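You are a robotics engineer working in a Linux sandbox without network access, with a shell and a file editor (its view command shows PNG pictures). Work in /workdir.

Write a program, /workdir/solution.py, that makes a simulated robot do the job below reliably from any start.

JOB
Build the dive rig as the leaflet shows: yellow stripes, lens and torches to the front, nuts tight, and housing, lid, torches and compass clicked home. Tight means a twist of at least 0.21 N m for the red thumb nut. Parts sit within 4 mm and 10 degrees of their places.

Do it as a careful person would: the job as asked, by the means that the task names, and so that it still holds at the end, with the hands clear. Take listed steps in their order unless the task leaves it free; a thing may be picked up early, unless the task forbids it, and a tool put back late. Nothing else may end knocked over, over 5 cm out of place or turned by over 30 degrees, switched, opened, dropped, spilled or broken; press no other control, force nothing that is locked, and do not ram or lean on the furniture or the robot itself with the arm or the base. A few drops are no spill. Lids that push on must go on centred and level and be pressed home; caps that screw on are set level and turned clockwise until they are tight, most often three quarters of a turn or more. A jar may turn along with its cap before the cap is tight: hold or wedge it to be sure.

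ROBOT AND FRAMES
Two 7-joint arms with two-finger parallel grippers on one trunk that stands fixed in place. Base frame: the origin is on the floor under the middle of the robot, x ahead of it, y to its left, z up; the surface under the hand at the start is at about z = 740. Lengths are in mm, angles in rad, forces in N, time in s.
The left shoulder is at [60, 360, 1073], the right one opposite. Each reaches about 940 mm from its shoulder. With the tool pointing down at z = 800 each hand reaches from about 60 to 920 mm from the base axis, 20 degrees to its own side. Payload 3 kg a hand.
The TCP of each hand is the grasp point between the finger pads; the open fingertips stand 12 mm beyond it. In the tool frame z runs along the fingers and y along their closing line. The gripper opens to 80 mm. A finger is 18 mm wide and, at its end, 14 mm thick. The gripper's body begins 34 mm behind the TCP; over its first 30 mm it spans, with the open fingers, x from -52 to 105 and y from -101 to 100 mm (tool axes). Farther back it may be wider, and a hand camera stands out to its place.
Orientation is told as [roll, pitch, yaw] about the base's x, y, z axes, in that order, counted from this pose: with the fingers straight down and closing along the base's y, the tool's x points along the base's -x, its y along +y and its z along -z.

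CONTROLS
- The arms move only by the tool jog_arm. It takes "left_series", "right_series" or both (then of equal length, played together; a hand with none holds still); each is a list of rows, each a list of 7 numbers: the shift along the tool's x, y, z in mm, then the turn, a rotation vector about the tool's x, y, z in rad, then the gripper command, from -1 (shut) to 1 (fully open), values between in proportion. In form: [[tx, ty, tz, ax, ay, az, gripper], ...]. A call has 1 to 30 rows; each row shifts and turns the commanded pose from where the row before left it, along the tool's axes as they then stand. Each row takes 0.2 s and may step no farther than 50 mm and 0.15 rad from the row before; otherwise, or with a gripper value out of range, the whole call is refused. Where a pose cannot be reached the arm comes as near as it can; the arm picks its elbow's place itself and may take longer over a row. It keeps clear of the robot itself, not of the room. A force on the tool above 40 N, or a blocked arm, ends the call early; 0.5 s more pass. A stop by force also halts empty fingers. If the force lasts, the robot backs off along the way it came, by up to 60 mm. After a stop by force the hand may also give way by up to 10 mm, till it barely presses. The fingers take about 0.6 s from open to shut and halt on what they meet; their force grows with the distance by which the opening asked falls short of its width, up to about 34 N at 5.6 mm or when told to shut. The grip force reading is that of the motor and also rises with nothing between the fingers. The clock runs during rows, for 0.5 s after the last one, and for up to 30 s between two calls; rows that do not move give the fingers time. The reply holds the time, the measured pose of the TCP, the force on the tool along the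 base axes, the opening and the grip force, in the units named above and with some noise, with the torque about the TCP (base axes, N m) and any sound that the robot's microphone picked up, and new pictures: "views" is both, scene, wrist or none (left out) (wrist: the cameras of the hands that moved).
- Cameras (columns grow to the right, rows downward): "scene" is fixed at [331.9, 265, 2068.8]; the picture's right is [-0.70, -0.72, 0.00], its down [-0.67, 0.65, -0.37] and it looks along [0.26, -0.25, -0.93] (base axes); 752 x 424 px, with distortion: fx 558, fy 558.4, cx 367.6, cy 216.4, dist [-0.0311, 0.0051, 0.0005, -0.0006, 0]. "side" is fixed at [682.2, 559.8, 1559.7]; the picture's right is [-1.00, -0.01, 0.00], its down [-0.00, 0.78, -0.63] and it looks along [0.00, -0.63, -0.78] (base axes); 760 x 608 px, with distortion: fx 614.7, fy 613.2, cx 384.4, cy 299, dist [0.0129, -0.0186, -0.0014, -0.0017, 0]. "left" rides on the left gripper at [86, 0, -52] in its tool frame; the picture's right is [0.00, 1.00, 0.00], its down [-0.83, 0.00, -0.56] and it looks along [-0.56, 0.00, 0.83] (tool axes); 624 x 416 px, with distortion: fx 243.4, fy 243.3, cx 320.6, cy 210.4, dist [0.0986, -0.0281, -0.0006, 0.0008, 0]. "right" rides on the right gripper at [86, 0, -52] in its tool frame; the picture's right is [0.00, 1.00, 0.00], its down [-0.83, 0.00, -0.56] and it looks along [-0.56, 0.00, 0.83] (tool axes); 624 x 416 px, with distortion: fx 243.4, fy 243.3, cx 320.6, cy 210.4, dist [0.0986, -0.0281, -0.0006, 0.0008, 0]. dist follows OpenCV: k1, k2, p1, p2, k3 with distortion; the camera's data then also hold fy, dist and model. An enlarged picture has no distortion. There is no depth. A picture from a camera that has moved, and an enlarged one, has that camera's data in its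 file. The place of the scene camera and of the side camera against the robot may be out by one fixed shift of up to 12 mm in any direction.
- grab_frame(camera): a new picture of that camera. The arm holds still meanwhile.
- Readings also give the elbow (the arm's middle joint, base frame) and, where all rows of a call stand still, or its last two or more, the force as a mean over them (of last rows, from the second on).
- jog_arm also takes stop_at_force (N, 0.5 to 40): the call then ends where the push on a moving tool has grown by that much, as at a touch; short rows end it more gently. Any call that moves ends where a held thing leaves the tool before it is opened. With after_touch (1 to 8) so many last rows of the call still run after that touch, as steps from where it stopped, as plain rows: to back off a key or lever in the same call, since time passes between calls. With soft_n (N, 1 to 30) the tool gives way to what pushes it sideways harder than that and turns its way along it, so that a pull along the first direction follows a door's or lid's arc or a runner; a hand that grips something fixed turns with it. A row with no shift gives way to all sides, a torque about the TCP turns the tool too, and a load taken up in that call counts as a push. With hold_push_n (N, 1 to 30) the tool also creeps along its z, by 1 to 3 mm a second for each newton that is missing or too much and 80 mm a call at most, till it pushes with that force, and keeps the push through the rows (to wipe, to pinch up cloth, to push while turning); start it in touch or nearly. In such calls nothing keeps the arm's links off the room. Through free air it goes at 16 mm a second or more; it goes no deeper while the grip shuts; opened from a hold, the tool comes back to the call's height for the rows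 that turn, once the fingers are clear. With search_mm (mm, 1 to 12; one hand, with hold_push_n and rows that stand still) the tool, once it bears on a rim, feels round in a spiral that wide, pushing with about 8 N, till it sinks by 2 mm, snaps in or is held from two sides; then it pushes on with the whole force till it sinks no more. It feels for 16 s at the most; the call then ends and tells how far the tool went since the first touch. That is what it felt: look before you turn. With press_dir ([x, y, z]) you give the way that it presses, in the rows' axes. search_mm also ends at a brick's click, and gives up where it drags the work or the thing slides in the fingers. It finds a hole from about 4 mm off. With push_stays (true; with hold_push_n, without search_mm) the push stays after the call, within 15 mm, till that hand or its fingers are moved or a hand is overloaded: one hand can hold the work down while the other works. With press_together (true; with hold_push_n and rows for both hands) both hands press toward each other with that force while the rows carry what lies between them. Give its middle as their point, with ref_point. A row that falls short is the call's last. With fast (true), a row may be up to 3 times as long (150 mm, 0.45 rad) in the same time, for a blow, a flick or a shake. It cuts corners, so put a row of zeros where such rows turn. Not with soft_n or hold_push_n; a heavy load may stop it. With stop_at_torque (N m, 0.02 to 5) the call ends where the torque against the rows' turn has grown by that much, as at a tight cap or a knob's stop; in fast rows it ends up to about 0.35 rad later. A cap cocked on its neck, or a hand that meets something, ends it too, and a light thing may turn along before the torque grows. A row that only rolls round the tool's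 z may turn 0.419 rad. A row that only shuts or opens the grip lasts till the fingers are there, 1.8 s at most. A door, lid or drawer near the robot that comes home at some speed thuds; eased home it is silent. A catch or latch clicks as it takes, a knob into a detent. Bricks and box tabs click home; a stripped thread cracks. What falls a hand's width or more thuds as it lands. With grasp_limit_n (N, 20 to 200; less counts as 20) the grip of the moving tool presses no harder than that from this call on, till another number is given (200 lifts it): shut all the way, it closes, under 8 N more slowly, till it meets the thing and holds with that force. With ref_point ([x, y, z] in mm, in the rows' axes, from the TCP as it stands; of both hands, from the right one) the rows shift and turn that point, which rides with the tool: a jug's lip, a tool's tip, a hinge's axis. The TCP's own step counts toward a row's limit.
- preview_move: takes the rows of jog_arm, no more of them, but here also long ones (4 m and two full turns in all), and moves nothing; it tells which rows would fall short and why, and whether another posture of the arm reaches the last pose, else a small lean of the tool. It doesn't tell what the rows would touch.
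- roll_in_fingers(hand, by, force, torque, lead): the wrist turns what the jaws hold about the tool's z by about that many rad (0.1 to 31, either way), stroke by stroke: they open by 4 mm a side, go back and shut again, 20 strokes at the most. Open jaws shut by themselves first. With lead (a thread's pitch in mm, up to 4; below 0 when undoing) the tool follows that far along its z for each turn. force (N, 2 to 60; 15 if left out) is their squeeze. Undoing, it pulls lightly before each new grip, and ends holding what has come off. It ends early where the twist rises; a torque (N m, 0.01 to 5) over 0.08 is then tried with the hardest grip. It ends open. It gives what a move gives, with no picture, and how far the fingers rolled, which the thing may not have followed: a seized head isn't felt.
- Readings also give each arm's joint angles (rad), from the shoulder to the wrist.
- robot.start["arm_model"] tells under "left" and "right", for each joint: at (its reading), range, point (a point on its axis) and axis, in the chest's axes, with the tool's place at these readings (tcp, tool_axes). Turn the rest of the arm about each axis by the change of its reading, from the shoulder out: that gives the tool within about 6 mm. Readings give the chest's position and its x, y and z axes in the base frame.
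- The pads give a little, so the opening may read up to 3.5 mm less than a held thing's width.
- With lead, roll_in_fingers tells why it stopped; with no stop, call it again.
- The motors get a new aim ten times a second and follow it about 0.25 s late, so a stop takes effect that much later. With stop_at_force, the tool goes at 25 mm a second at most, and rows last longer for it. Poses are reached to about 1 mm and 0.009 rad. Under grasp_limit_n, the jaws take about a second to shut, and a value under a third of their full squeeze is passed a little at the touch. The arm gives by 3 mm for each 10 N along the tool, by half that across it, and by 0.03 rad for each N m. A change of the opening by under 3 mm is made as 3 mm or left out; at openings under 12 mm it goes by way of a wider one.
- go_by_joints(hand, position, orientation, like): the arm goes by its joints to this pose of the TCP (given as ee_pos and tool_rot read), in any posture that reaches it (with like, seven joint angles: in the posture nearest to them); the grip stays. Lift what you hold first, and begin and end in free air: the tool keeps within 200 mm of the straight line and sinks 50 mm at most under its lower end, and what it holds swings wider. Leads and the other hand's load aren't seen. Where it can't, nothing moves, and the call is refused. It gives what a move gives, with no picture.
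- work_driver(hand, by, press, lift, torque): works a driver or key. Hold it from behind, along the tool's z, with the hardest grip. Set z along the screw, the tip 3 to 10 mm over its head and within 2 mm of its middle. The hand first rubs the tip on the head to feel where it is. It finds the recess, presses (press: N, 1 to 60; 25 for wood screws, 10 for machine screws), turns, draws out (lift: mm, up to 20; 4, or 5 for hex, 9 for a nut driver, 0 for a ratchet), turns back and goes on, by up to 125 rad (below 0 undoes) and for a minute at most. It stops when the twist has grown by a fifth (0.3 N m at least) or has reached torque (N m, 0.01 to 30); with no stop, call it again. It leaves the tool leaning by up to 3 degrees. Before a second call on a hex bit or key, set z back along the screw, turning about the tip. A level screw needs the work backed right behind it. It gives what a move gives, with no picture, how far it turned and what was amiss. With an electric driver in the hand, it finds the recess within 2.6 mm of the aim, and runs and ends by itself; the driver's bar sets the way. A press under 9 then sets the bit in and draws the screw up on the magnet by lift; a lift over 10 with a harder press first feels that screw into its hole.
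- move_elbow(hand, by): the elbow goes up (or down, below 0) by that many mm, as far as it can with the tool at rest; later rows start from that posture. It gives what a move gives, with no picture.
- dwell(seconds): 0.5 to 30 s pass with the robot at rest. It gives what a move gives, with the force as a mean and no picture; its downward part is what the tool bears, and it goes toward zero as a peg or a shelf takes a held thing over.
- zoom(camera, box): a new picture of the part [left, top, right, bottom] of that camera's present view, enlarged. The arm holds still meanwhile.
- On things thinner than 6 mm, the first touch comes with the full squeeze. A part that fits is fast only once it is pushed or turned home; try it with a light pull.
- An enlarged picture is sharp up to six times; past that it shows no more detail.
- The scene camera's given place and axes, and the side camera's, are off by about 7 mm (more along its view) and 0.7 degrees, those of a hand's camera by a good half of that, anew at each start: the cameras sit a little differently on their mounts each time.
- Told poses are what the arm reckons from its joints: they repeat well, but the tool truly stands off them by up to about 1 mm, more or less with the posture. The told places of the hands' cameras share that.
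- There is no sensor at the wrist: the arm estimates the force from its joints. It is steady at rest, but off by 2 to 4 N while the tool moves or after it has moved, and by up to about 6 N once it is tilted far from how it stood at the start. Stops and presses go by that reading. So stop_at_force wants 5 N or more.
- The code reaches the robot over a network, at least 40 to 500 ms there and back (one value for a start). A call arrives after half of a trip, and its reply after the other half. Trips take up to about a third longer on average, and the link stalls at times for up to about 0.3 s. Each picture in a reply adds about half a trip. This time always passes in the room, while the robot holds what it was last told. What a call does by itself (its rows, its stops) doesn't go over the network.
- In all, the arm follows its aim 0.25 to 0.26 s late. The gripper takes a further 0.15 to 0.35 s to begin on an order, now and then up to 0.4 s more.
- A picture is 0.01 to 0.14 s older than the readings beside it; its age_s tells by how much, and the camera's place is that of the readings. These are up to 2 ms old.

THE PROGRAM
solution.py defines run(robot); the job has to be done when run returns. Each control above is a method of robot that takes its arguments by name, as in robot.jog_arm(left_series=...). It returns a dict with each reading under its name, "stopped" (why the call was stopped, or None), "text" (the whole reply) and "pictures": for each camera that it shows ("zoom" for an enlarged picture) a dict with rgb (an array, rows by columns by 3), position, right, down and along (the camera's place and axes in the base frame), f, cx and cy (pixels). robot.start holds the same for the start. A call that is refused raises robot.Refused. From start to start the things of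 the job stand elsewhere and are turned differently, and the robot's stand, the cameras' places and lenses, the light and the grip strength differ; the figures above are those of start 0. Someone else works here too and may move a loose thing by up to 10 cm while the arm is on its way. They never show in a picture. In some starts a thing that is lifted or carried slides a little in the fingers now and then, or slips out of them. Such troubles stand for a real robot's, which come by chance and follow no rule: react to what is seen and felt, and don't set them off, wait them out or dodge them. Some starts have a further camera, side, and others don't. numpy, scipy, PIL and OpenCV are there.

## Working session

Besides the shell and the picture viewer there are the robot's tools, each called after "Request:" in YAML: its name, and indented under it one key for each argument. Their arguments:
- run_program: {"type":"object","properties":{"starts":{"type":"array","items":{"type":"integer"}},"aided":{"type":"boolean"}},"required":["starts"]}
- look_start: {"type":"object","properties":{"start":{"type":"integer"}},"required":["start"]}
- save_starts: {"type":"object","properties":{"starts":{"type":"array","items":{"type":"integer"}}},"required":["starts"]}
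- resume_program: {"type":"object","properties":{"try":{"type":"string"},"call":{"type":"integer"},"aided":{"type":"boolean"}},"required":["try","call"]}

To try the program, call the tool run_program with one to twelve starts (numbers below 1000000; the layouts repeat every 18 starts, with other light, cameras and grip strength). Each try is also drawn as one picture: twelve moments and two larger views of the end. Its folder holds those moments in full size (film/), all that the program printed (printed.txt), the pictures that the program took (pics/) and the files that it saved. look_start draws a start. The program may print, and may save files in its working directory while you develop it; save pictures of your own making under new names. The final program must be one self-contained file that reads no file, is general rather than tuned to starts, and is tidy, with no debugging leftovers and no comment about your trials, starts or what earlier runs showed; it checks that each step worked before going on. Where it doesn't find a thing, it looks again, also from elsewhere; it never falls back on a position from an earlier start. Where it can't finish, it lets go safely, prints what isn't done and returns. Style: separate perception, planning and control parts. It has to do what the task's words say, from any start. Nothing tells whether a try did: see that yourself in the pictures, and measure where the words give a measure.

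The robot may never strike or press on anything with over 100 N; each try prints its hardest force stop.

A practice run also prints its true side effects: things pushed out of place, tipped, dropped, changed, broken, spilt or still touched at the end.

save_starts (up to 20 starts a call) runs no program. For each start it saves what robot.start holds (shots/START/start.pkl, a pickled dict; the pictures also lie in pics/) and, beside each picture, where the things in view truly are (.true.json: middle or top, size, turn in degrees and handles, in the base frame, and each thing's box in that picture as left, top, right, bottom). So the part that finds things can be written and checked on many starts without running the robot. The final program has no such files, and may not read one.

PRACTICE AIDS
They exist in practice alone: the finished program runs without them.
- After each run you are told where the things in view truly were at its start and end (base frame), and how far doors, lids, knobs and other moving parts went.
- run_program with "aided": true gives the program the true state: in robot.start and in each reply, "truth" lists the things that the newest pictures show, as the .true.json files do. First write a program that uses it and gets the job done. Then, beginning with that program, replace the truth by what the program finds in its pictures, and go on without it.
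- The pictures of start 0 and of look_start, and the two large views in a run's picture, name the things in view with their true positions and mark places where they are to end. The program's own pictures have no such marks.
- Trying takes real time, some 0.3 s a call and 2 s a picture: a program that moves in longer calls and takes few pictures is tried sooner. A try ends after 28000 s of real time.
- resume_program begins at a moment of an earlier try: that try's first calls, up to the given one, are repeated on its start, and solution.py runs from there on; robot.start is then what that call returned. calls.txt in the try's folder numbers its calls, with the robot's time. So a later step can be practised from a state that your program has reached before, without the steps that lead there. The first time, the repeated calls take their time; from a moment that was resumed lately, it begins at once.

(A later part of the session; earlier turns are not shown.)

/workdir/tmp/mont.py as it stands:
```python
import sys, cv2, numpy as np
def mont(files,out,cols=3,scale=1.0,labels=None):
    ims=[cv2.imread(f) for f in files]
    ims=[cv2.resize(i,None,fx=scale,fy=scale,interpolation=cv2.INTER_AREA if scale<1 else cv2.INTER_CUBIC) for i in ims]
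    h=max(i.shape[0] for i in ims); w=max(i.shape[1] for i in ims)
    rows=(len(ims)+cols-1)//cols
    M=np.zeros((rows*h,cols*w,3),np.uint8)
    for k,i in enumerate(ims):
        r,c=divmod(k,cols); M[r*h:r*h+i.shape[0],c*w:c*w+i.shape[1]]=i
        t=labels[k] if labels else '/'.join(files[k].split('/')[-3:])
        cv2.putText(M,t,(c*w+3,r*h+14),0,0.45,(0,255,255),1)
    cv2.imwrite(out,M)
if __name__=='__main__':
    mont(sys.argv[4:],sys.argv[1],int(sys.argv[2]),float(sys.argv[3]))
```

Request:
run_program:
  starts: [0]

```text
start 0: the program ran to its end; ended at 2 s after 3 calls; force stops 0; side effects: none; picture: runs/002_start0/film.png
truly, at the start (base frame, mm): blue rig base middle [729.0, -49.0, 805.0], turned 3.0 degrees; steel trim weight middle [824.0, 75.0, 746.0], turned 3.0 degrees; black hand grip middle [826.0, 260.0, 786.0], turned -134.0 degrees; steel trim weight middle [737.0, 151.0, 750.0], turned -2.0 degrees; black hand grip middle [811.0, 202.0, 786.0], turned -42.0 degrees; white rig camera middle [685.0, 285.0, 766.0], turned -90.0 degrees; orange slide filter middle [635.0, 173.0, 766.0], turned -90.0 degrees; blue top bar middle [723.0, -407.0, 771.0], turned 0.0 degrees; yellow float middle [603.0, -195.0, 762.0], turned 79.0 degrees; yellow float middle [754.0, -348.0, 766.0], turned -121.0 degrees; open-top rig housing middle [748.0, 285.0, 763.0], turned -90.0 degrees; teal housing lid middle [634.0, 274.0, 752.0], turned 89.0 degrees; red thumb nut middle [673.0, -257.0, 752.0], turned -90.0 degrees; red thumb nut middle [673.0, -325.0, 752.0], turned -90.0 degrees; black dive torch middle [819.0, -263.0, 779.0], turned -90.0 degrees; black dive torch middle [819.0, -331.0, 779.0], turned -90.0 degrees
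truly, at the end (base frame, mm): blue rig base middle [729.0, -49.0, 805.0], turned 3.0 degrees; steel trim weight middle [824.0, 75.0, 746.0], turned 3.0 degrees; black hand grip middle [826.0, 260.0, 786.0], turned -134.0 degrees; steel trim weight middle [737.0, 151.0, 750.0], turned -2.0 degrees; black hand grip middle [811.0, 202.0, 786.0], turned -42.0 degrees; white rig camera middle [685.0, 285.0, 766.0], turned -90.0 degrees; orange slide filter middle [635.0, 173.0, 766.0], turned -90.0 degrees; blue top bar middle [723.0, -407.0, 771.0], turned 0.0 degrees; yellow float middle [603.0, -195.0, 762.0], turned 79.0 degrees; yellow float middle [754.0, -348.0, 766.0], turned -121.0 degrees; open-top rig housing middle [748.0, 285.0, 763.0], turned -90.0 degrees; teal housing lid middle [634.0, 274.0, 752.0], turned 89.0 degrees; red thumb nut middle [673.0, -257.0, 752.0], turned -90.0 degrees; red thumb nut middle [673.0, -325.0, 752.0], turned -90.0 degrees; black dive torch middle [819.0, -263.0, 779.0], turned -90.0 degrees; black dive torch middle [819.0, -331.0, 779.0], turned -90.0 degrees
t: 1.8
left_ee_pos: [557.0, 108.2, 1077.9]
left_tool_rot: [0.002, -0.004, 0.002]
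left_ft_force: [0.4, 0.5, 1.3]
left_wrist_torque: [-0.05, 0.04, 0.03]
left_width: 80.0
left_grip_force: 0.1
left_joint angles: [0.365, 0.023, 0.106, 2.025, -0.007, 1.093, 0.475]
left_elbow: [140.1, 320.0, 1387.0]
right_ee_pos: [700.0, -60.0, 999.9]
right_tool_rot: [0.003, -0.447, -0.005]
right_ft_force: [0.8, 2.7, 0.2]
right_wrist_torque: [-0.21, 0.12, 0.04]
right_width: 80.0
right_grip_force: 0.0
right_joint angles: [0.496, 0.389, -0.047, 1.859, -0.356, 0.517, 0.738]
right_elbow: [234.0, -270.1, 1334.2]
chest position: [-0.0, 0.0, 1073.0]
chest axes: [[1.0, 0.0002, 0.0], [-0.0002, 1.0, 0.0], [0.0, 0.0, 1.0]]
```

```bash
cd /workdir; ls -R runs/002_start0 | head -40; cat runs/002_start0/calls.txt; cat runs/002_start0/pics/*zoom*.json; python3 -c "
import cv2,glob
for f in glob.glob('runs/002_start0/pics/*.png'): print(f,cv2.imread(f).shape)"
```

```text
runs/002_start0:
calls.txt
film
film.png
pics
printed.txt
solution.py

runs/002_start0/film:
00_0s.png
01_0s.png
02_0s.png
03_0s.png
04_0s.png
05_0s.png
06_2s.png
07_2s.png
08_2s.png
09_2s.png
10_2s.png
11_2s.png

runs/002_start0/pics:
000_left.json
000_left.png
000_right.json
000_right.png
000_scene.json
000_scene.png
000_side.json
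000_side.png
002_right.json
002_right.png
003_zoom.json
003_zoom.png
1 1.8 s go_by_joints
2 2.0 s grab_frame
3 2.2 s zoom
{"position": [599.6, -59.0, 1008.9], "right": [0.0027, 1.0, 0.0034], "down": [0.502, -0.0043, 0.8648], "along": [0.8649, -0.0006, -0.502], "f": 295.0, "cx": 318.3, "cy": 176.5, "age_s": 0.129}runs/002_start0/pics/000_scene.png (424, 752, 3)
runs/002_start0/pics/000_left.png (416, 624, 3)
runs/002_start0/pics/000_right.png (416, 624, 3)
runs/002_start0/pics/002_right.png (416, 624, 3)
runs/002_start0/pics/003_zoom.png (414, 624, 3)
runs/002_start0/pics/000_side.png (608, 760, 3)
```

View /workdir/runs/002_start0/film.png

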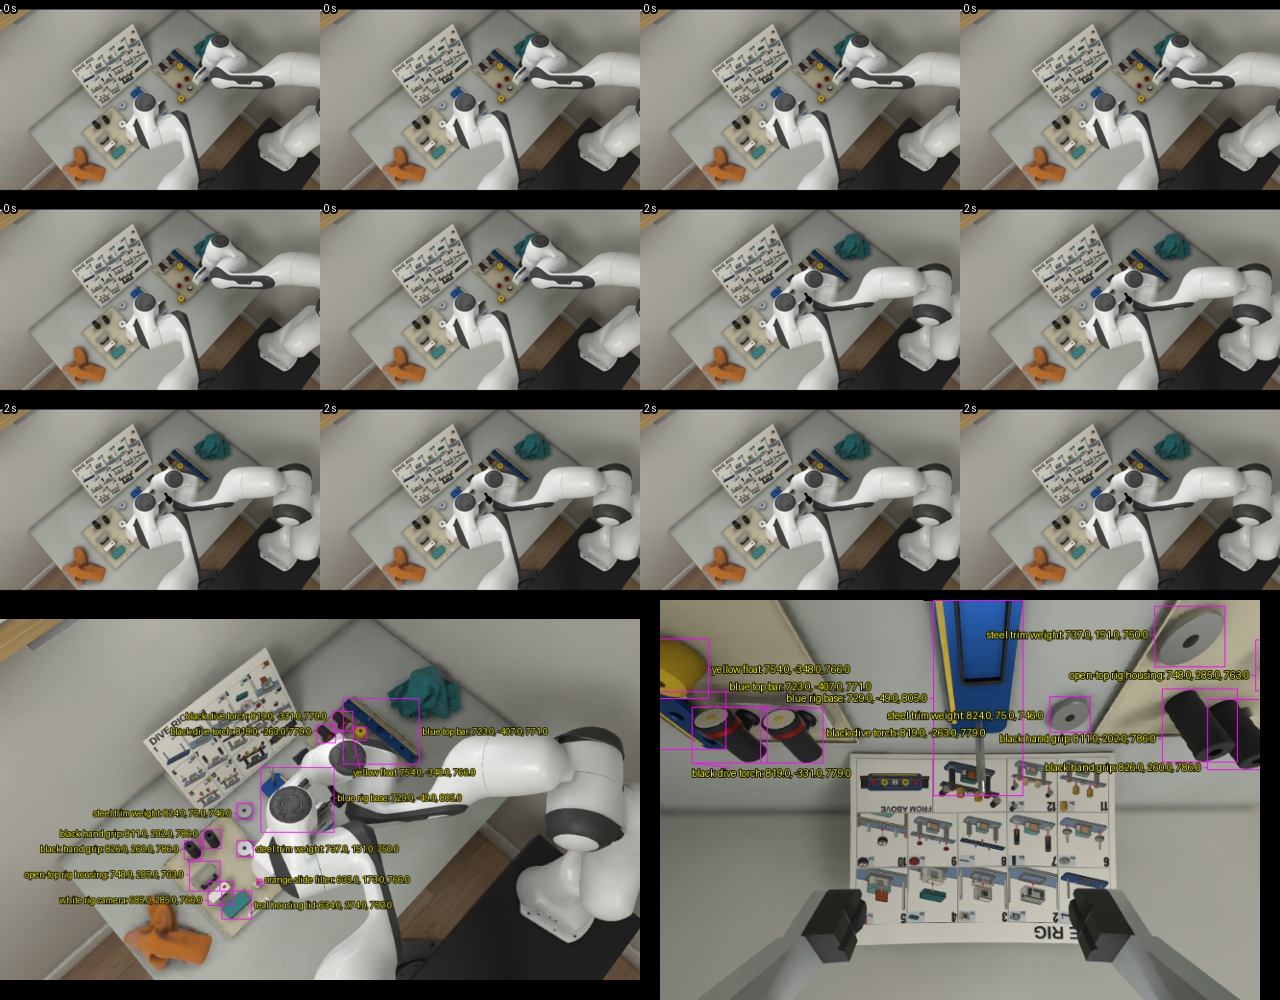

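```bash
cd /workdir; cat > solution.py <<'E'
import numpy as np, cv2
def box_of(p,P,half):
    d=np.array(P)-p['position']; z=d@p['along']
    u=p['cx']+p['f']*(d@p['right'])/z; v=p['cy']+p['f']*(d@p['down'])/z
    h=half*p['f']/z
    return [float(u-1.5*h),float(v-h),float(u+1.5*h),float(v+h)]
def run(robot):
    robot.go_by_joints(hand='left',position=[557,300,1078],orientation=[0,0,0])
    r=robot.go_by_joints(hand='right',position=[740,-50,1070],orientation=[0,-0.45,0])
    r=robot.grab_frame(camera='right')
    cv2.imwrite('full.png',r['pictures']['right']['rgb'][::-1,::-1,::-1])
    for j,y in enumerate((175,220,265)):
        for i,x in enumerate((250,335,420)):
            r=robot.zoom(camera='right',box=[x-54,y-36-10,x+54,y+36-10])
            cv2.imwrite(f'z{j}{i}.png',r['pictures']['zoom']['rgb'][::-1,::-1,::-1])
E
```

```text
(no output)
```

Request:
run_program:
  starts: [0]

```text
start 0: the program ran to its end; ended at 6 s after 12 calls; force stops 0; side effects: none; picture: runs/003_start0/film.png
truly, at the start (base frame, mm): blue rig base middle [729.0, -49.0, 805.0], turned 3.0 degrees; steel trim weight middle [824.0, 75.0, 746.0], turned 3.0 degrees; black hand grip middle [826.0, 260.0, 786.0], turned -134.0 degrees; steel trim weight middle [737.0, 151.0, 750.0], turned -2.0 degrees; black hand grip middle [811.0, 202.0, 786.0], turned -42.0 degrees; white rig camera middle [685.0, 285.0, 766.0], turned -90.0 degrees; orange slide filter middle [635.0, 173.0, 766.0], turned -90.0 degrees; blue top bar middle [723.0, -407.0, 771.0], turned 0.0 degrees; yellow float middle [603.0, -195.0, 762.0], turned 79.0 degrees; yellow float middle [754.0, -348.0, 766.0], turned -121.0 degrees; open-top rig housing middle [748.0, 285.0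, 763.0], turned -90.0 degrees; teal housing lid middle [634.0, 274.0, 752.0], turned 89.0 degrees; red thumb nut middle [673.0, -257.0, 752.0], turned -90.0 degrees; red thumb nut middle [673.0, -325.0, 752.0], turned -90.0 degrees; black dive torch middle [819.0, -263.0, 779.0], turned -90.0 degrees; black dive torch middle [819.0, -331.0, 779.0], turned -90.0 degrees
truly, at the end (base frame, mm): blue rig base middle [729.0, -49.0, 805.0], turned 3.0 degrees; steel trim weight middle [824.0, 75.0, 746.0], turned 3.0 degrees; black hand grip middle [826.0, 260.0, 786.0], turned -134.0 degrees; steel trim weight middle [737.0, 151.0, 750.0], turned -2.0 degrees; black hand grip middle [811.0, 202.0, 786.0], turned -42.0 degrees; white rig camera middle [685.0, 285.0, 766.0], turned -90.0 degrees; orange slide filter middle [635.0, 173.0, 766.0], turned -90.0 degrees; blue top bar middle [723.0, -407.0, 771.0], turned 0.0 degrees; yellow float middle [603.0, -195.0, 762.0], turned 79.0 degrees; yellow float middle [754.0, -348.0, 766.0], turned -121.0 degrees; open-top rig housing middle [748.0, 285.0, 763.0], turned -90.0 degrees; teal housing lid middle [634.0, 274.0, 752.0], turned 89.0 degrees; red thumb nut middle [673.0, -257.0, 752.0], turned -90.0 degrees; red thumb nut middle [673.0, -325.0, 752.0], turned -90.0 degrees; black dive torch middle [819.0, -263.0, 779.0], turned -90.0 degrees; black dive torch middle [819.0, -331.0, 779.0], turned -90.0 degrees
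```

```bash
cd /workdir/runs/003_start0; ls; python3 ../../tmp/mont.py ../../tmp/m1.png 3 1 z22.png z21.png z20.png z12.png z11.png z10.png z02.png z01.png z00.png
```

```text
calls.txt
film
film.png
full.png
pics
printed.txt
solution.py
z00.png
z01.png
z02.png
z10.png
z11.png
z12.png
z20.png
z21.png
z22.png
```

View /workdir/tmp/m1.png

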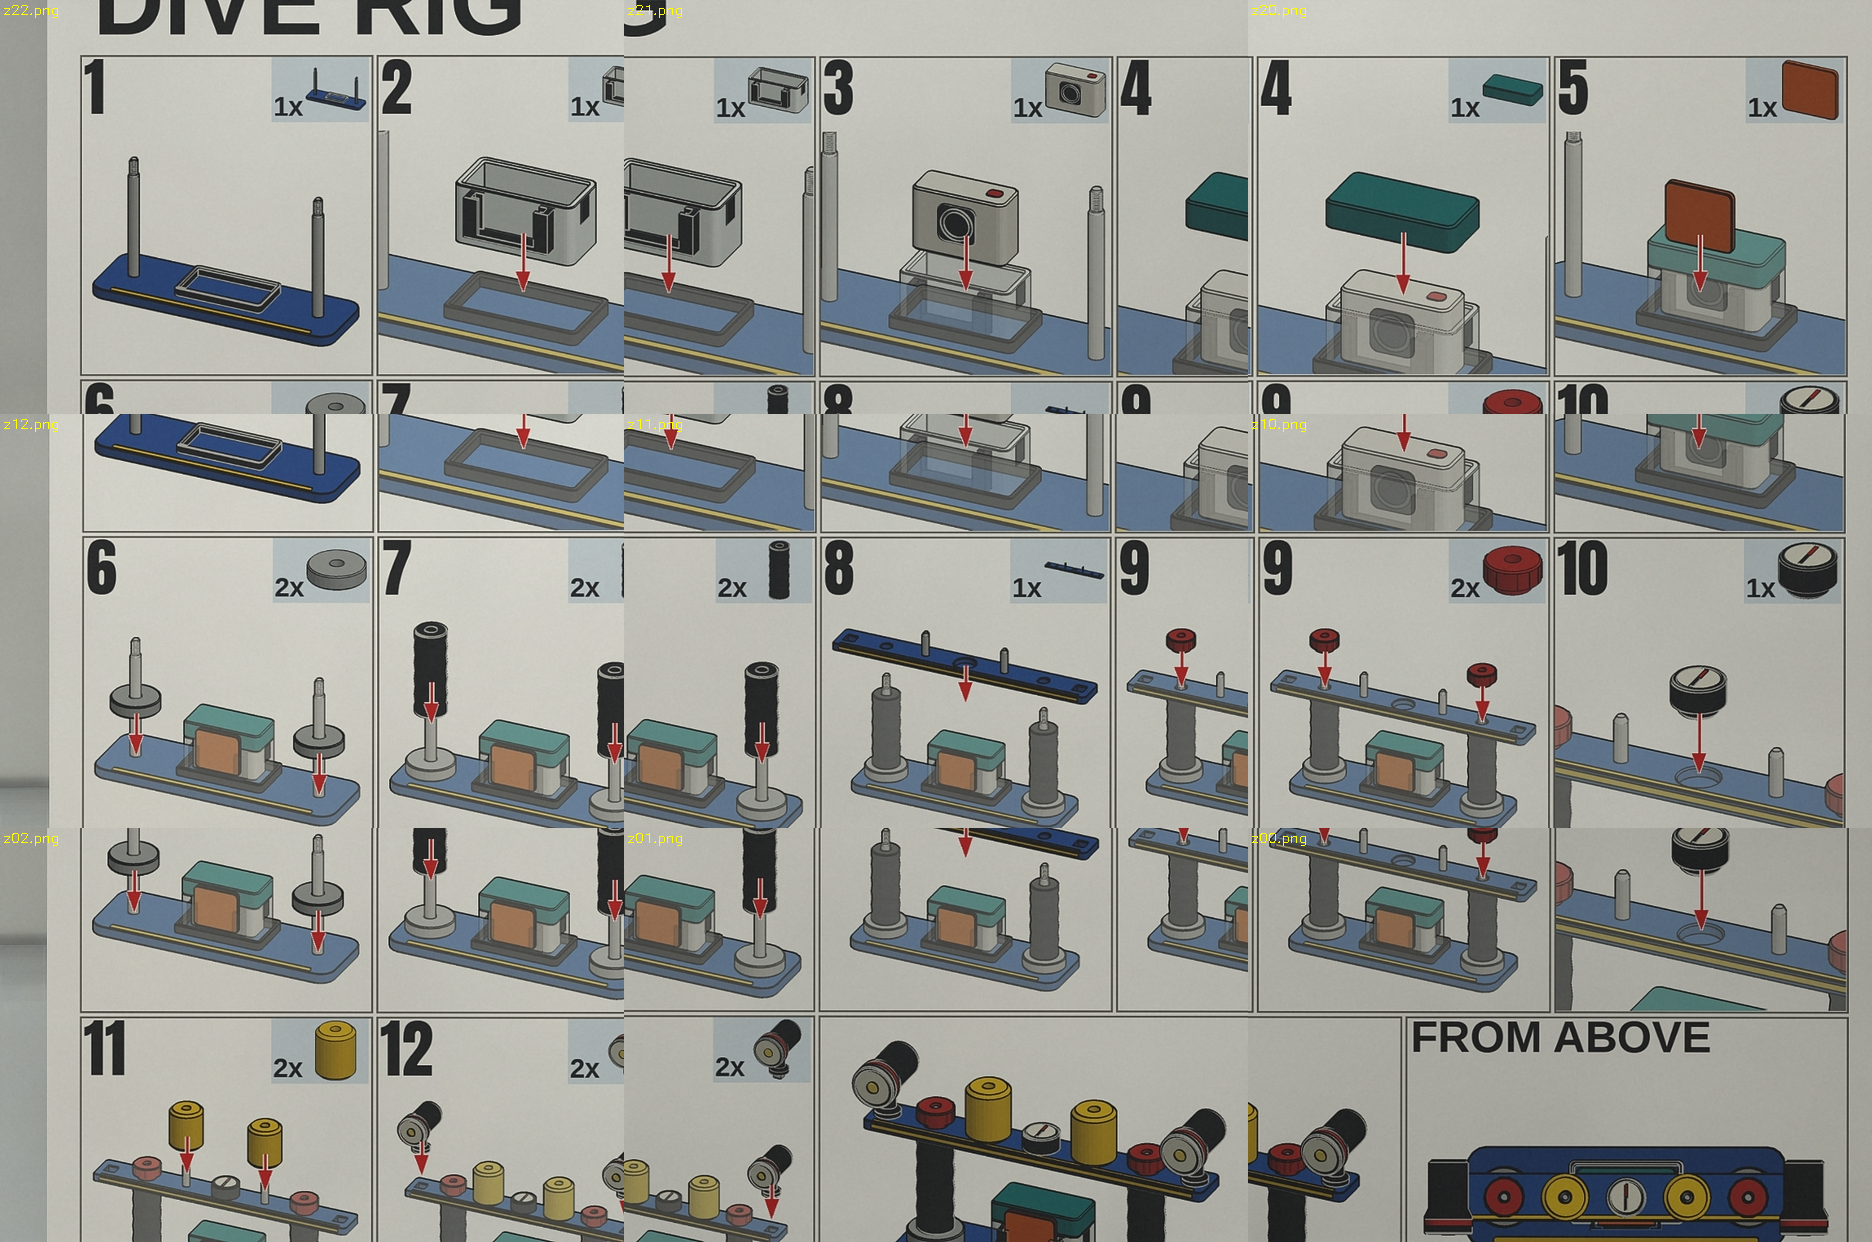

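```bash
cd /workdir; cat > solution.py <<'E'
import numpy as np, cv2
from scipy.spatial.transform import Rotation as Rot
R0=np.diag([-1.,1,-1])
def box_of(p,P,half):
    d=np.array(P)-p['position']; z=d@p['along']
    u=p['cx']+p['f']*(d@p['right'])/z; v=p['cy']+p['f']*(d@p['down'])/z
    h=half*p['f']/z
    return [float(u-1.5*h),float(v-h),float(u+1.5*h),float(v+h)]
def look(robot,hand,name,P,half,yaw,pitch=0,dist=190):
    R=Rot.from_euler('xyz',[0,pitch,yaw]).as_matrix()@R0
    al=R@np.array([-.56,0,.83]); cam=np.array(P)-dist*al
    tcp=cam-R@np.array([86,0,-52])
    try:
        robot.go_by_joints(hand=hand,position=tcp.tolist(),orientation=[0,pitch,yaw])
    except robot.Refused as e:
        print(name,e); return
    p=robot.grab_frame(camera=hand)['pictures'][hand]
    r=robot.zoom(camera=hand,box=box_of(p,P,half))
    cv2.imwrite(name+'.png',r['pictures']['zoom']['rgb'][::-1,::-1,::-1])
def run(robot):
    robot.go_by_joints(hand='left',position=[557,300,1078],orientation=[0,0,0])
    r=robot.go_by_joints(hand='right',position=[740,-50,1070],orientation=[0,-0.45,0])
    for i,x in enumerate((262,335)):
        r=robot.zoom(camera='right',box=[x-52,143-34,x+52,143+35])
        cv2.imwrite(f'leaf{i}.png',r['pictures']['zoom']['rgb'][::-1,::-1,::-1])
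    look(robot,'right','frame',[729,-49,752],45,0.8,0,290)
    look(robot,'right','post',[640,-54,860],25,0.8,-0.3,200)
    look(robot,'right','torch',[819,-263,775],45,-0.7,0,230)
    look(robot,'right','torch2',[819,-331,775],45,0,-0.3,230)
    look(robot,'right','nut',[673,-257,752],30,0,0,230)
    look(robot,'right','compass',[615,-291,752],30,0,-0.3,230)
    look(robot,'right','bar1',[723,-407,765],50,-1.5,0,250)
    look(robot,'right','bar2',[610,-407,765],40,-1.5,0,250)
    robot.go_by_joints(hand='right',position=[557,-300,1078],orientation=[0,0,0])
    look(robot,'left','housing',[748,285,763],36,0,0,240)
    look(robot,'left','housing2',[748,285,763],36,0,0.55,240)
    look(robot,'left','housing3',[748,285,763],36,-1.2,0,240)
    look(robot,'left','camera',[685,285,766],36,0,0,240)
    look(robot,'left','lid',[634,274,752],36,0.6,0,240)
    look(robot,'left','filter',[635,173,766],36,0.6,0,240)
    look(robot,'left','weight',[737,151,750],30,0,0,240)
    look(robot,'left','grip',[820,230,790],60,0,0,260)
E
```

```text
(no output)
```

Request:
run_program:
  starts: [0]

```text
start 0: the program ran to its end; ended at 42 s after 51 calls; force stops 0; side effects: none; picture: runs/004_start0/film.png
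truly, at the start (base frame, mm): blue rig base middle [729.0, -49.0, 805.0], turned 3.0 degrees; steel trim weight middle [824.0, 75.0, 746.0], turned 3.0 degrees; black hand grip middle [826.0, 260.0, 786.0], turned -134.0 degrees; steel trim weight middle [737.0, 151.0, 750.0], turned -2.0 degrees; black hand grip middle [811.0, 202.0, 786.0], turned -42.0 degrees; white rig camera middle [685.0, 285.0, 766.0], turned -90.0 degrees; orange slide filter middle [635.0, 173.0, 766.0], turned -90.0 degrees; blue top bar middle [723.0, -407.0, 771.0], turned 0.0 degrees; yellow float middle [603.0, -195.0, 762.0], turned 79.0 degrees; yellow float middle [754.0, -348.0, 766.0], turned -121.0 degrees; open-top rig housing middle [748.0, 285.0, 763.0], turned -90.0 degrees; teal housing lid middle [634.0, 274.0, 752.0], turned 89.0 degrees; red thumb nut middle [673.0, -257.0, 752.0], turned -90.0 degrees; red thumb nut middle [673.0, -325.0, 752.0], turned -90.0 degrees; black dive torch middle [819.0, -263.0, 779.0], turned -90.0 degrees; black dive torch middle [819.0, -331.0, 779.0], turned -90.0 degrees
truly, at the end (base frame, mm): blue rig base middle [729.0, -49.0, 805.0], turned 3.0 degrees; steel trim weight middle [824.0, 75.0, 746.0], turned 3.0 degrees; black hand grip middle [826.0, 260.0, 786.0], turned -134.0 degrees; steel trim weight middle [737.0, 151.0, 750.0], turned -2.0 degrees; black hand grip middle [811.0, 202.0, 786.0], turned -42.0 degrees; white rig camera middle [685.0, 285.0, 766.0], turned -90.0 degrees; orange slide filter middle [635.0, 173.0, 766.0], turned -90.0 degrees; blue top bar middle [723.0, -407.0, 771.0], turned 0.0 degrees; yellow float middle [603.0, -195.0, 762.0], turned 79.0 degrees; yellow float middle [754.0, -348.0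, 766.0], turned -121.0 degrees; open-top rig housing middle [748.0, 285.0, 763.0], turned -90.0 degrees; teal housing lid middle [634.0, 274.0, 752.0], turned 89.0 degrees; red thumb nut middle [673.0, -257.0, 752.0], turned -90.0 degrees; red thumb nut middle [673.0, -325.0, 752.0], turned -90.0 degrees; black dive torch middle [819.0, -263.0, 779.0], turned -90.0 degrees; black dive torch middle [819.0, -331.0, 779.0], turned -90.0 degrees
housing2 it found no way there; nothing moved
```

```bash
cd /workdir/runs/004_start0; python3 ../../tmp/mont.py ../../tmp/m1.png 3 1 leaf0.png leaf1.png frame.png post.png torch.png torch2.png nut.png compass.png bar1.png;  python3 ../../tmp/mont.py ../../tmp/m2.png 3 1 bar2.png housing.png housing3.png camera.png lid.png filter.png weight.png grip.png
```

```text
(no output)
```

View /workdir/tmp/m1.png

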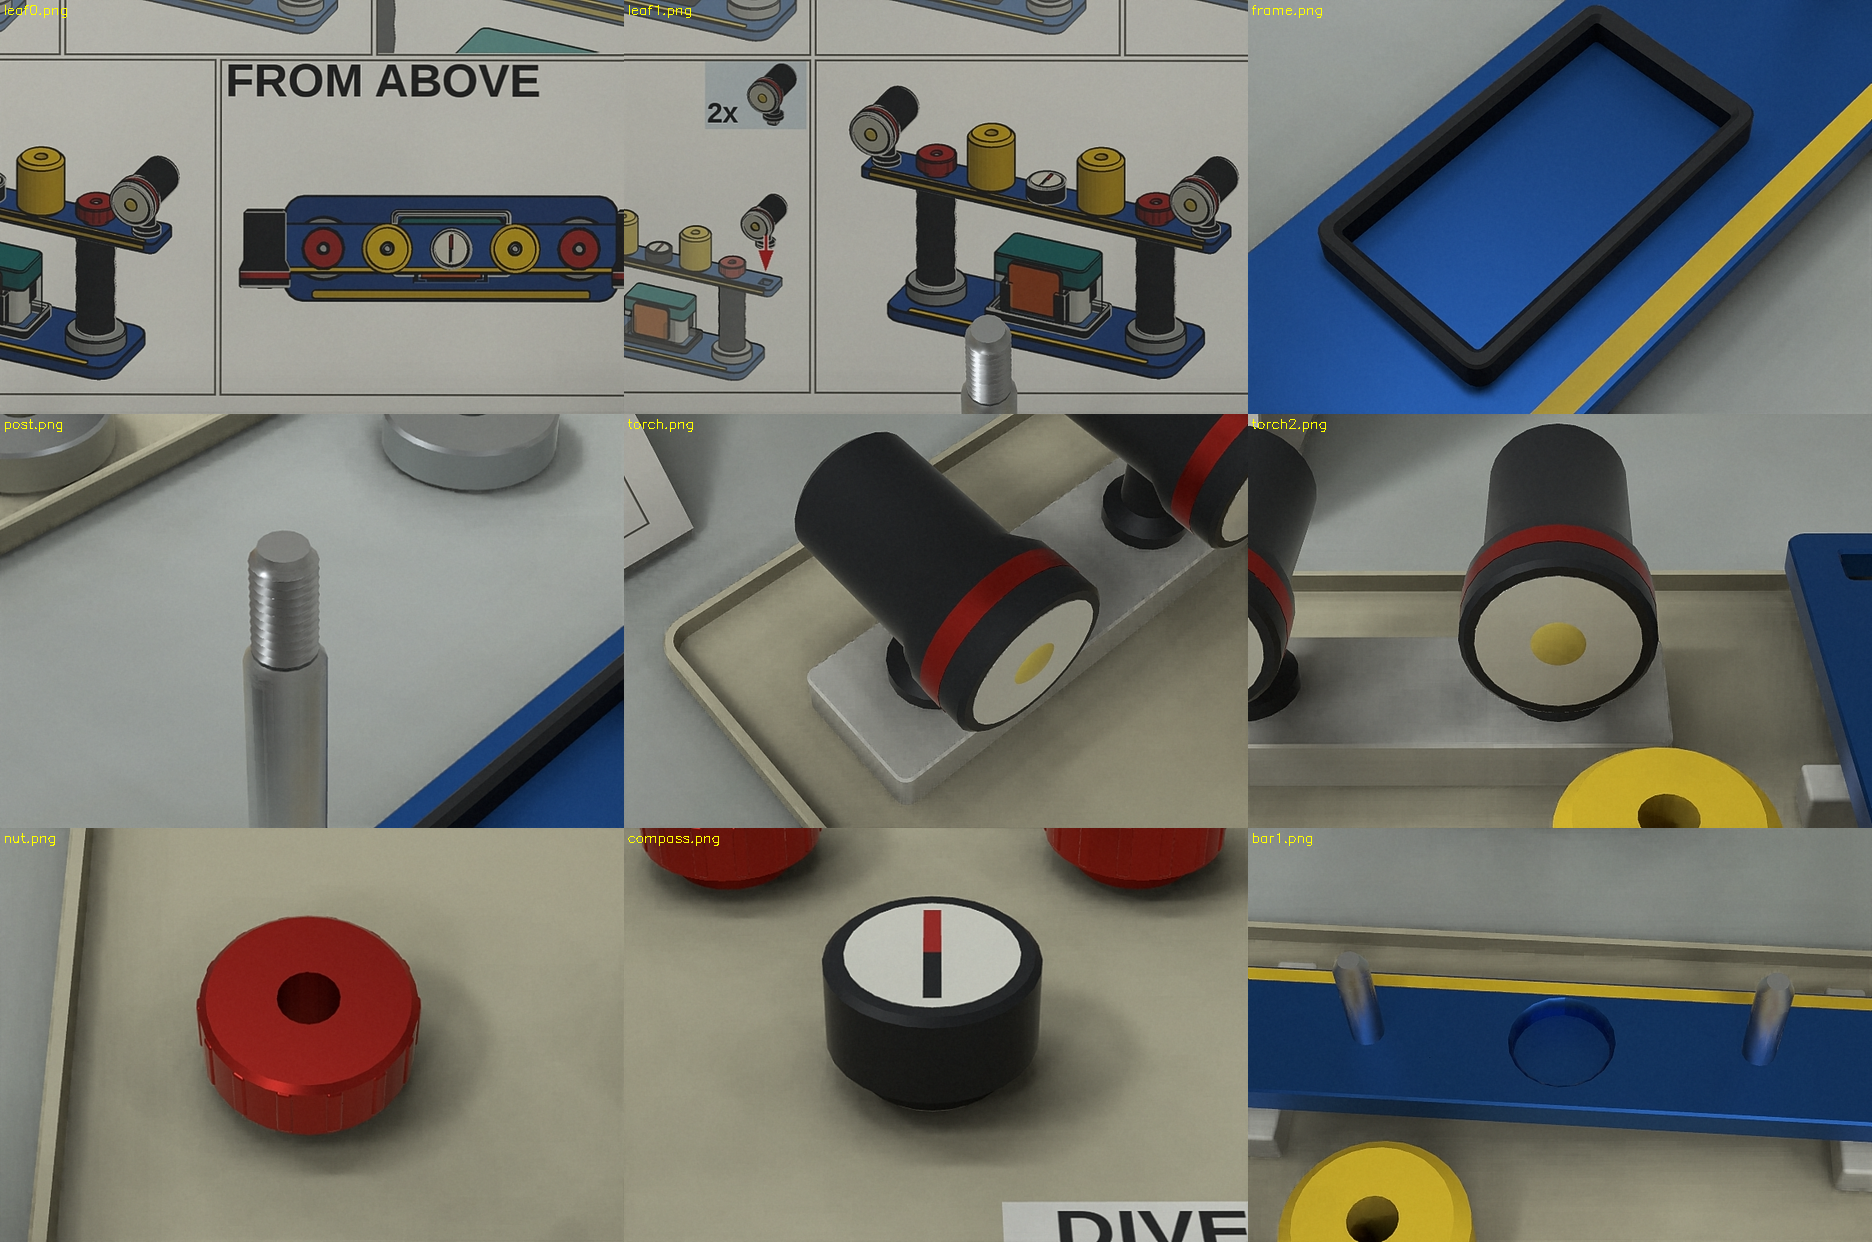

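View /workdir/tmp/m2.png

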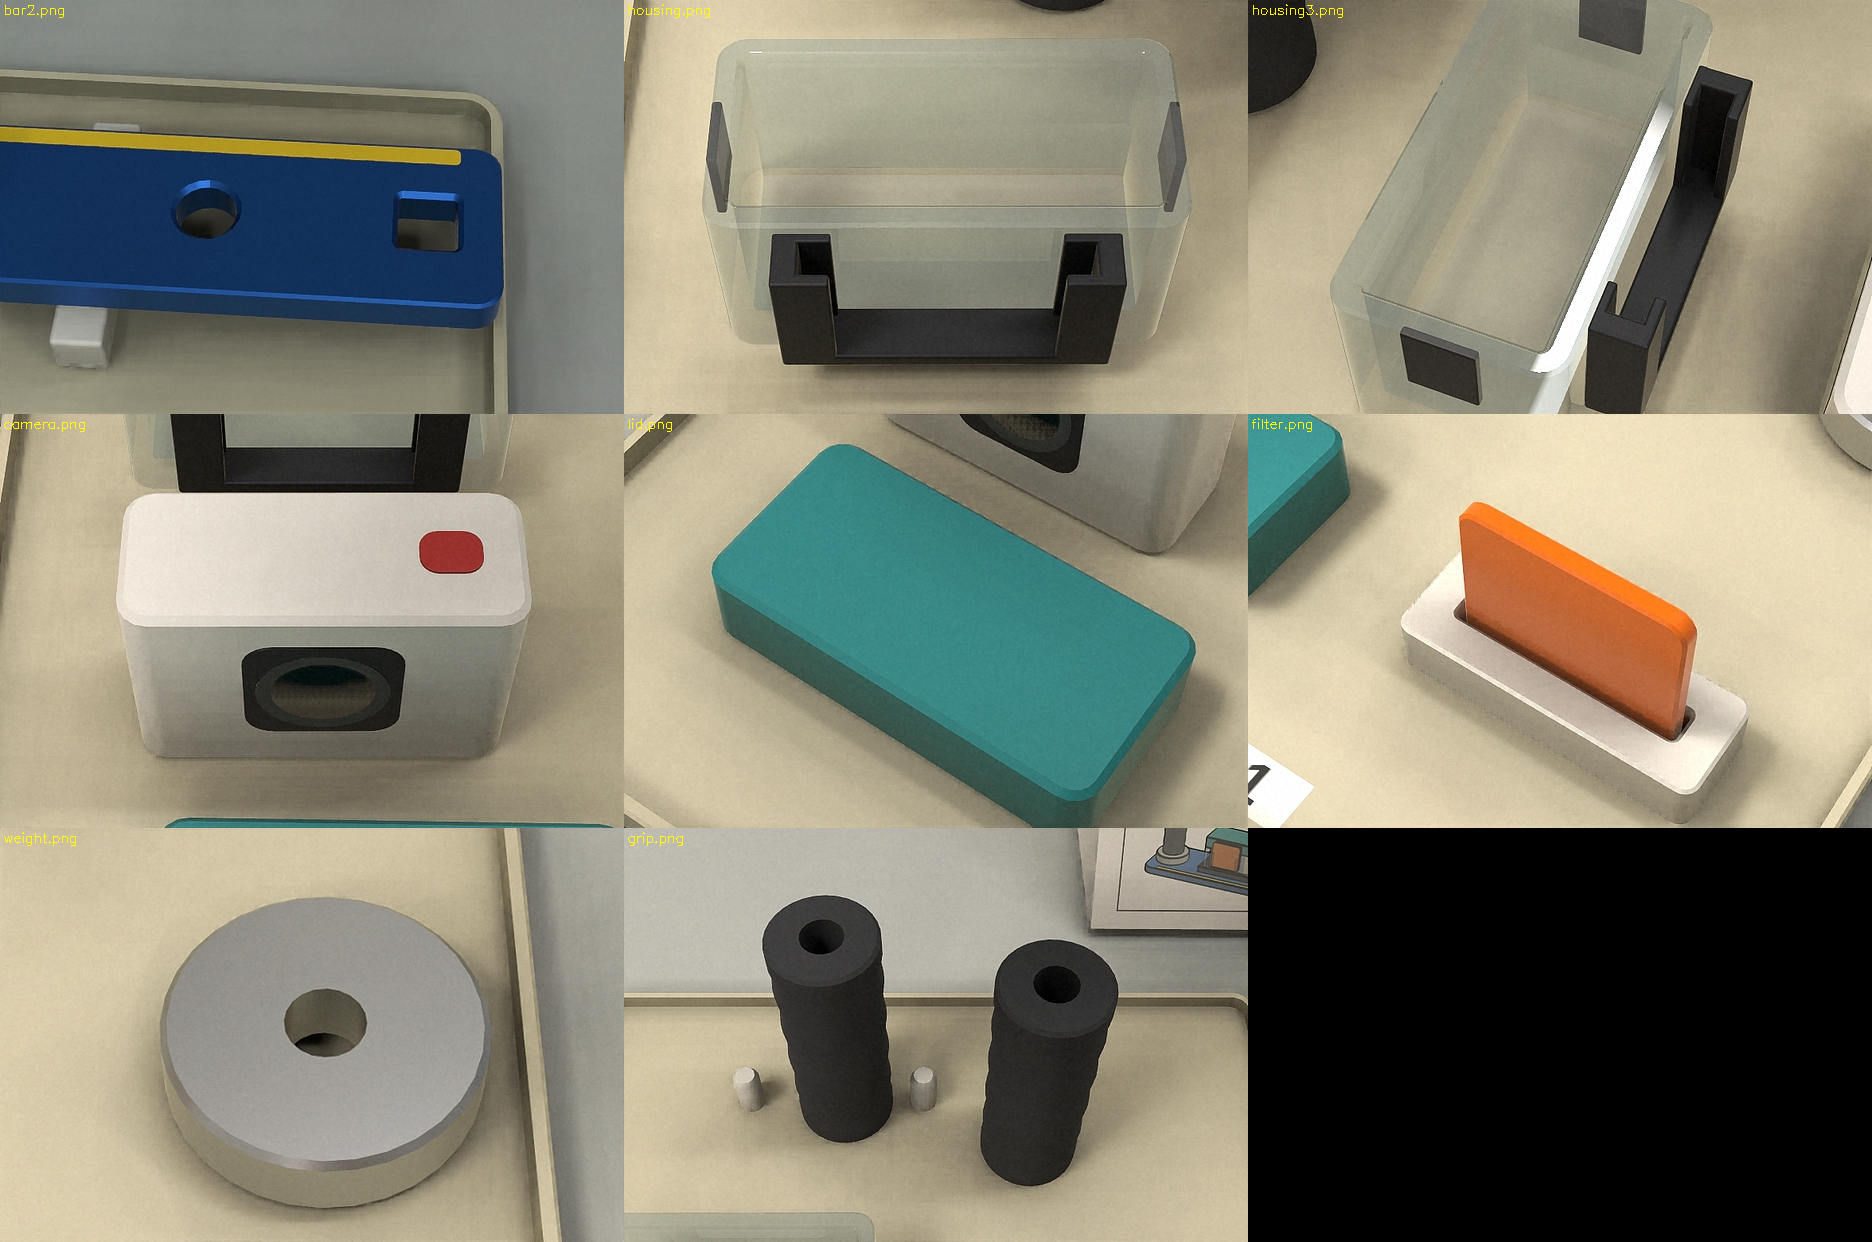

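```bash
cd /workdir; cat > tmp/base_exp.py <<'E'
import numpy as np, cv2, pickle, time
from scipy.spatial.transform import Rotation as Rot
R0=np.diag([-1.,1,-1])
LOG=[]
def RR(rpy): return Rot.from_euler('xyz',rpy).as_matrix()@R0
def box_of(p,P,half):
    d=np.array(P)-p['position']; z=d@p['along']
    u=p['cx']+p['f']*(d@p['right'])/z; v=p['cy']+p['f']*(d@p['down'])/z
    h=half*p['f']/z
    return [float(u-1.5*h),float(v-h),float(u+1.5*h),float(v+h)]
class H:
    def __init__(s,robot,h): s.r=robot; s.h=h; s.last=robot.start; s.g=1.0
    def pose(s): return np.array(s.last[s.h+'_ee_pos']),RR(s.last[s.h+'_tool_rot'])
    def jog(s,rows,**k):
        s.last=s.r.jog_arm(**{s.h+'_series':[[float(x) for x in r] for r in rows]},**k); return s.last
    def to(s,P,rpy=None,R=None,g=None,step=40,**k):
        if g is not None: s.g=g
        p,Rc=s.pose(); R=RR(rpy) if rpy is not None else (Rc if R is None else R)
        rv=Rot.from_matrix(Rc.T@R).as_rotvec(); n=int(max(1,np.ceil(np.linalg.norm(np.array(P)-p)/step),np.ceil(np.linalg.norm(rv)/.14)))
        rows=[]
        for i in range(n):
            Ri=Rc@Rot.from_rotvec(rv*i/n).as_matrix()
            rows.append([*(Ri.T@(np.array(P)-p)/n),*(rv/n),s.g])
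        for i in range(0,n,30): s.jog(rows[i:i+30],**k)
        return s.last
    def grip(s,g,**k): s.g=g; return s.jog([[0]*6+[g]]*2,**k)
    def say(s,tag=''):
        L=s.last; print(tag,'t',L['t'],*[L[s.h+'_'+k] for k in ('ee_pos','tool_rot','ft_force','wrist_torque','width','grip_force')],L['stopped'],{k:v for k,v in L.items() if not k.startswith(('left','right','chest')) and k not in('t','text','pictures','stopped','truth')})
    def zoom(s,name,box):
        r=s.r.zoom(camera=s.h,box=box); p=r['pictures']['zoom']; LOG.append((name,s.h,p,{k:v for k,v in s.last.items() if k!='pictures'}))
        cv2.imwrite(name+'.png',p['rgb'][::-1,::-1,::-1]); return p
    def shot(s,name,P,half):
        p,R=s.pose(); c=dict(position=p+R@[86,0,-52],right=R@[0,1,0],down=R@[-.829,0,-.559],along=R@[-.559,0,.829],f=243.4,cx=320.6,cy=210.4)
        return s.zoom(name,box_of(c,P,half))
    def look(s,name,P,half,yaw,pitch=0,dist=190,roll=0):
        R=RR([roll,pitch,yaw]); cam=np.array(P)-dist*R@np.array([-.56,0,.83])
        s.to(cam-R@np.array([86,0,-52]),R=R); return s.shot(name,P,half)
def dump(): pickle.dump(LOG,open('log.pkl','wb'))
E
cat tmp/base_exp.py - > solution.py <<'E'
def run(robot):
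    L,Rh=H(robot,'left'),H(robot,'right')
    L.to([500,350,1050],[0,0,0]); L.say('L')
    print(L.last.keys())
    for k in range(2): L.jog([[0]*6+[1]]); L.say('zero')
    for k in range(2): L.to([500,350,1050],[0,0,0]); L.say('again')
    for k in range(3): L.jog([[.3,0,0,0,0,0.003,1]]); L.say('tiny')
    for g in (1,0,-1):
        Rh.grip(g); Rh.say('grip'); 
        Rh.zoom('fing%d'%g,[160,230,480,415])
    Rh.zoom('fingz',[260,270,380,350])
    Rh.grip(1)
    Rh.zoom('fingz1',[400,280,520,360])
    for i,yaw in enumerate((-2.0,-1.3,-.6,0,.7,1.4,2.1,2.8)):
        Rh.to([700,-60,930],[0,0,yaw]); Rh.say('spin'); print(Rh.last['right_joint angles'])
        Rh.zoom('spin%d'%i,[140,110,500,350])
    Rh.to([700,-60,930],[0,0,1.4]); Rh.to([700,-60,930],[0,0,0])
    Rh.to([500,-250,1000],[0,0,0]); Rh.say()
    L.look('hand_side',[500,-250,1060],130,-np.pi/2,-0.97,430); L.say()
    Rh.to([500,-250,1000],[0,0,np.pi/2]); Rh.say(); L.shot('hand_back',[500,-250,1060],130)
    Rh.to([500,-250,1000],[0,0,0]);Rh.to([500,-250,1000],[0,0,-np.pi/2]); Rh.say(); L.shot('hand_front',[500,-250,1060],130)
    L.shot('hand_front_z',[500,-250,1020],55)
    Rh.to([500,-250,1000],[0,0,0]);L.shot('hand_side_z',[470,-250,1040],70)
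    Rh.to([500,-200,1060],[1.4,0,0]); Rh.say();L.shot('hand_below',[480,-230,1060],110)
    dump()
E
```

```text
(no output)
```

Request:
run_program:
  starts: [0]

```text
start 0: the program ran to its end; ended at 61 s after 48 calls; force stops 0; side effects: none; picture: runs/005_start0/film.png
truly, at the start (base frame, mm): blue rig base middle [729.0, -49.0, 805.0], turned 3.0 degrees; steel trim weight middle [824.0, 75.0, 746.0], turned 3.0 degrees; black hand grip middle [826.0, 260.0, 786.0], turned -134.0 degrees; steel trim weight middle [737.0, 151.0, 750.0], turned -2.0 degrees; black hand grip middle [811.0, 202.0, 786.0], turned -42.0 degrees; white rig camera middle [685.0, 285.0, 766.0], turned -90.0 degrees; orange slide filter middle [635.0, 173.0, 766.0], turned -90.0 degrees; blue top bar middle [723.0, -407.0, 771.0], turned 0.0 degrees; yellow float middle [603.0, -195.0, 762.0], turned 79.0 degrees; yellow float middle [754.0, -348.0, 766.0], turned -121.0 degrees; open-top rig housing middle [748.0, 285.0, 763.0], turned -90.0 degrees; teal housing lid middle [634.0, 274.0, 752.0], turned 89.0 degrees; red thumb nut middle [673.0, -257.0, 752.0], turned -90.0 degrees; red thumb nut middle [673.0, -325.0, 752.0], turned -90.0 degrees; black dive torch middle [819.0, -263.0, 779.0], turned -90.0 degrees; black dive torch middle [819.0, -331.0, 779.0], turned -90.0 degrees
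truly, at the end (base frame, mm): blue rig base middle [729.0, -49.0, 805.0], turned 3.0 degrees; steel trim weight middle [824.0, 75.0, 746.0], turned 3.0 degrees; black hand grip middle [826.0, 260.0, 786.0], turned -134.0 degrees; steel trim weight middle [737.0, 151.0, 750.0], turned -2.0 degrees; black hand grip middle [811.0, 202.0, 786.0], turned -42.0 degrees; white rig camera middle [685.0, 285.0, 766.0], turned -90.0 degrees; orange slide filter middle [635.0, 173.0, 766.0], turned -90.0 degrees; blue top bar middle [723.0, -407.0, 771.0], turned 0.0 degrees; yellow float middle [603.0, -195.0, 762.0], turned 79.0 degrees; yellow float middle [754.0, -348.0, 766.0], turned -121.0 degrees; open-top rig housing middle [748.0, 285.0, 763.0], turned -90.0 degrees; teal housing lid middle [634.0, 274.0, 752.0], turned 89.0 degrees; red thumb nut middle [673.0, -257.0, 752.0], turned -90.0 degrees; red thumb nut middle [673.0, -325.0, 752.0], turned -90.0 degrees; black dive torch middle [819.0, -263.0, 779.0], turned -90.0 degrees; black dive torch middle [819.0, -331.0, 779.0], turned -90.0 degrees
.1, 1.7] [-0.11, 0.24, 0.02] 80.0 0.0 None {}
tiny t 6.4 [500.1, 349.8, 1050.9] [0.0, 0.009, 0.0] [2.2, 0.0, 1.7] [-0.11, 0.24, 0.01] 80.0 0.0 None {}
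tiny t 7.2 [499.1, 350.5, 1050.8] [0.0, 0.009, 0.0] [2.6, 0.1, 1.8] [-0.1, 0.26, 0.0] 80.0 0.0 None {}
tiny t 8.1 [499.0, 350.4, 1050.8] [0.0, 0.009, -0.009] [2.4, 0.2, 1.9] [-0.1, 0.26, 0.02] 80.0 0.1 None {}
grip t 9.2 [558.0, -302.5, 997.0] [0.0, 0.002, 0.002] [0.4, 0.1, 0.9] [0.06, 0.15, -0.08] 80.0 0.0 None {}
grip t 10.8 [558.0, -302.5, 997.0] [0.0, 0.002, 0.002] [0.4, 0.3, 0.8] [0.05, 0.13, -0.08] 40.0 0.1 None {}
grip t 12.7 [558.0, -302.5, 997.0] [0.0, 0.002, 0.002] [0.1, 0.2, 1.1] [0.06, 0.09, -0.07] 0.0 26.7 None {}
spin t 19.3 [699.8, -58.5, 930.3] [-0.005, 0.005, -2.004] [0.4, 0.0, 0.1] [0.21, 0.17, -0.1] 79.8 0.1 None {}
[1.094, 0.859, -0.892, 1.484, 0.712, 1.143, 2.073]
spin t 21.5 [700.3, -62.1, 929.9] [0.002, 0.0, -1.297] [0.9, 0.1, -1.1] [0.11, 0.15, 0.27] 79.8 0.0 None {}
[1.019, 0.792, -0.77, 1.501, 0.592, 1.089, 1.417]
spin t 23.4 [700.4, -58.7, 929.1] [-0.003, -0.003, -0.599] [1.2, -0.6, 0.8] [0.08, 0.33, 0.13] 79.8 0.0 None {}
[0.953, 0.756, -0.668, 1.497, 0.501, 1.065, 0.77]
spin t 25.4 [699.9, -60.4, 931.2] [-0.002, -0.004, 0.0] [0.7, -0.9, 0.8] [0.13, 0.15, 0.03] 79.8 0.1 None {}
[0.89, 0.716, -0.579, 1.511, 0.426, 1.04, 0.208]
spin t 27.4 [700.1, -60.7, 929.5] [0.002, 0.004, 0.696] [1.9, 0.0, -1.0] [0.07, 0.32, 0.05] 79.8 0.1 None {}
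[0.782, 0.681, -0.438, 1.513, 0.318, 1.023, -0.435]
spin t 29.5 [699.1, -59.3, 929.9] [0.0, 0.0, 1.405] [-0.1, 0.0, 0.1] [0.13, 0.0, 0.05] 79.8 0.0 None {}
[0.702, 0.656, -0.328, 1.522, 0.236, 1.004, -1.096]
spin t 31.4 [700.5, -59.7, 930.5] [0.0, 0.001, 2.096] [0.3, 2.4, -0.6] [-0.24, 0.12, 0.01] 79.8 0.2 None {}
[0.616, 0.644, -0.222, 1.517, 0.155, 0.997, -1.742]
spin t 33.5 [700.2, -61.3, 929.1] [-0.005, 0.0, 2.803] [0.8, -0.1, -1.1] [0.09, 0.11, 0.09] 79.8 0.0 None {}
[0.497, 0.63, -0.077, 1.531, 0.059, 0.979, -2.402]
 t 41.6 [500.9, -251.4, 1001.0] [-0.005, -0.004, 0.003] [1.7, -0.5, 0.3] [0.13, 0.21, 0.08] 79.8 0.0 None {}
 t 44.9 [499.4, 87.8, 1104.3] [0.014, -0.972, -1.585] [-0.4, 2.9, -0.5] [-0.3, -0.13, 0.36] 80.0 0.1 None {}
 t 48.2 [500.0, -249.4, 1000.0] [0.008, 0.004, 1.576] [1.3, 1.3, 0.1] [-0.01, 0.16, -0.12] 79.8 0.0 None {}
 t 54.5 [499.9, -249.3, 999.6] [0.003, -0.003, -1.571] [0.3, -0.6, 0.1] [0.05, 0.05, -0.01] 79.8 0.1 None {}
 t 61.0 [499.6, -199.1, 1060.5] [1.401, 0.0, -0.007] [3.6, 0.4, -1.0] [0.34, 0.09, 0.1] 79.8 0.1 None {}
```

```bash
cd /workdir/runs/005_start0; python3 ../../tmp/mont.py ../../tmp/m1.png 3 1 fing1.png fingz.png fingz1.png hand_side.png hand_back.png hand_front.png hand_front_z.png hand_side_z.png hand_below.png
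```

```text
(no output)
```

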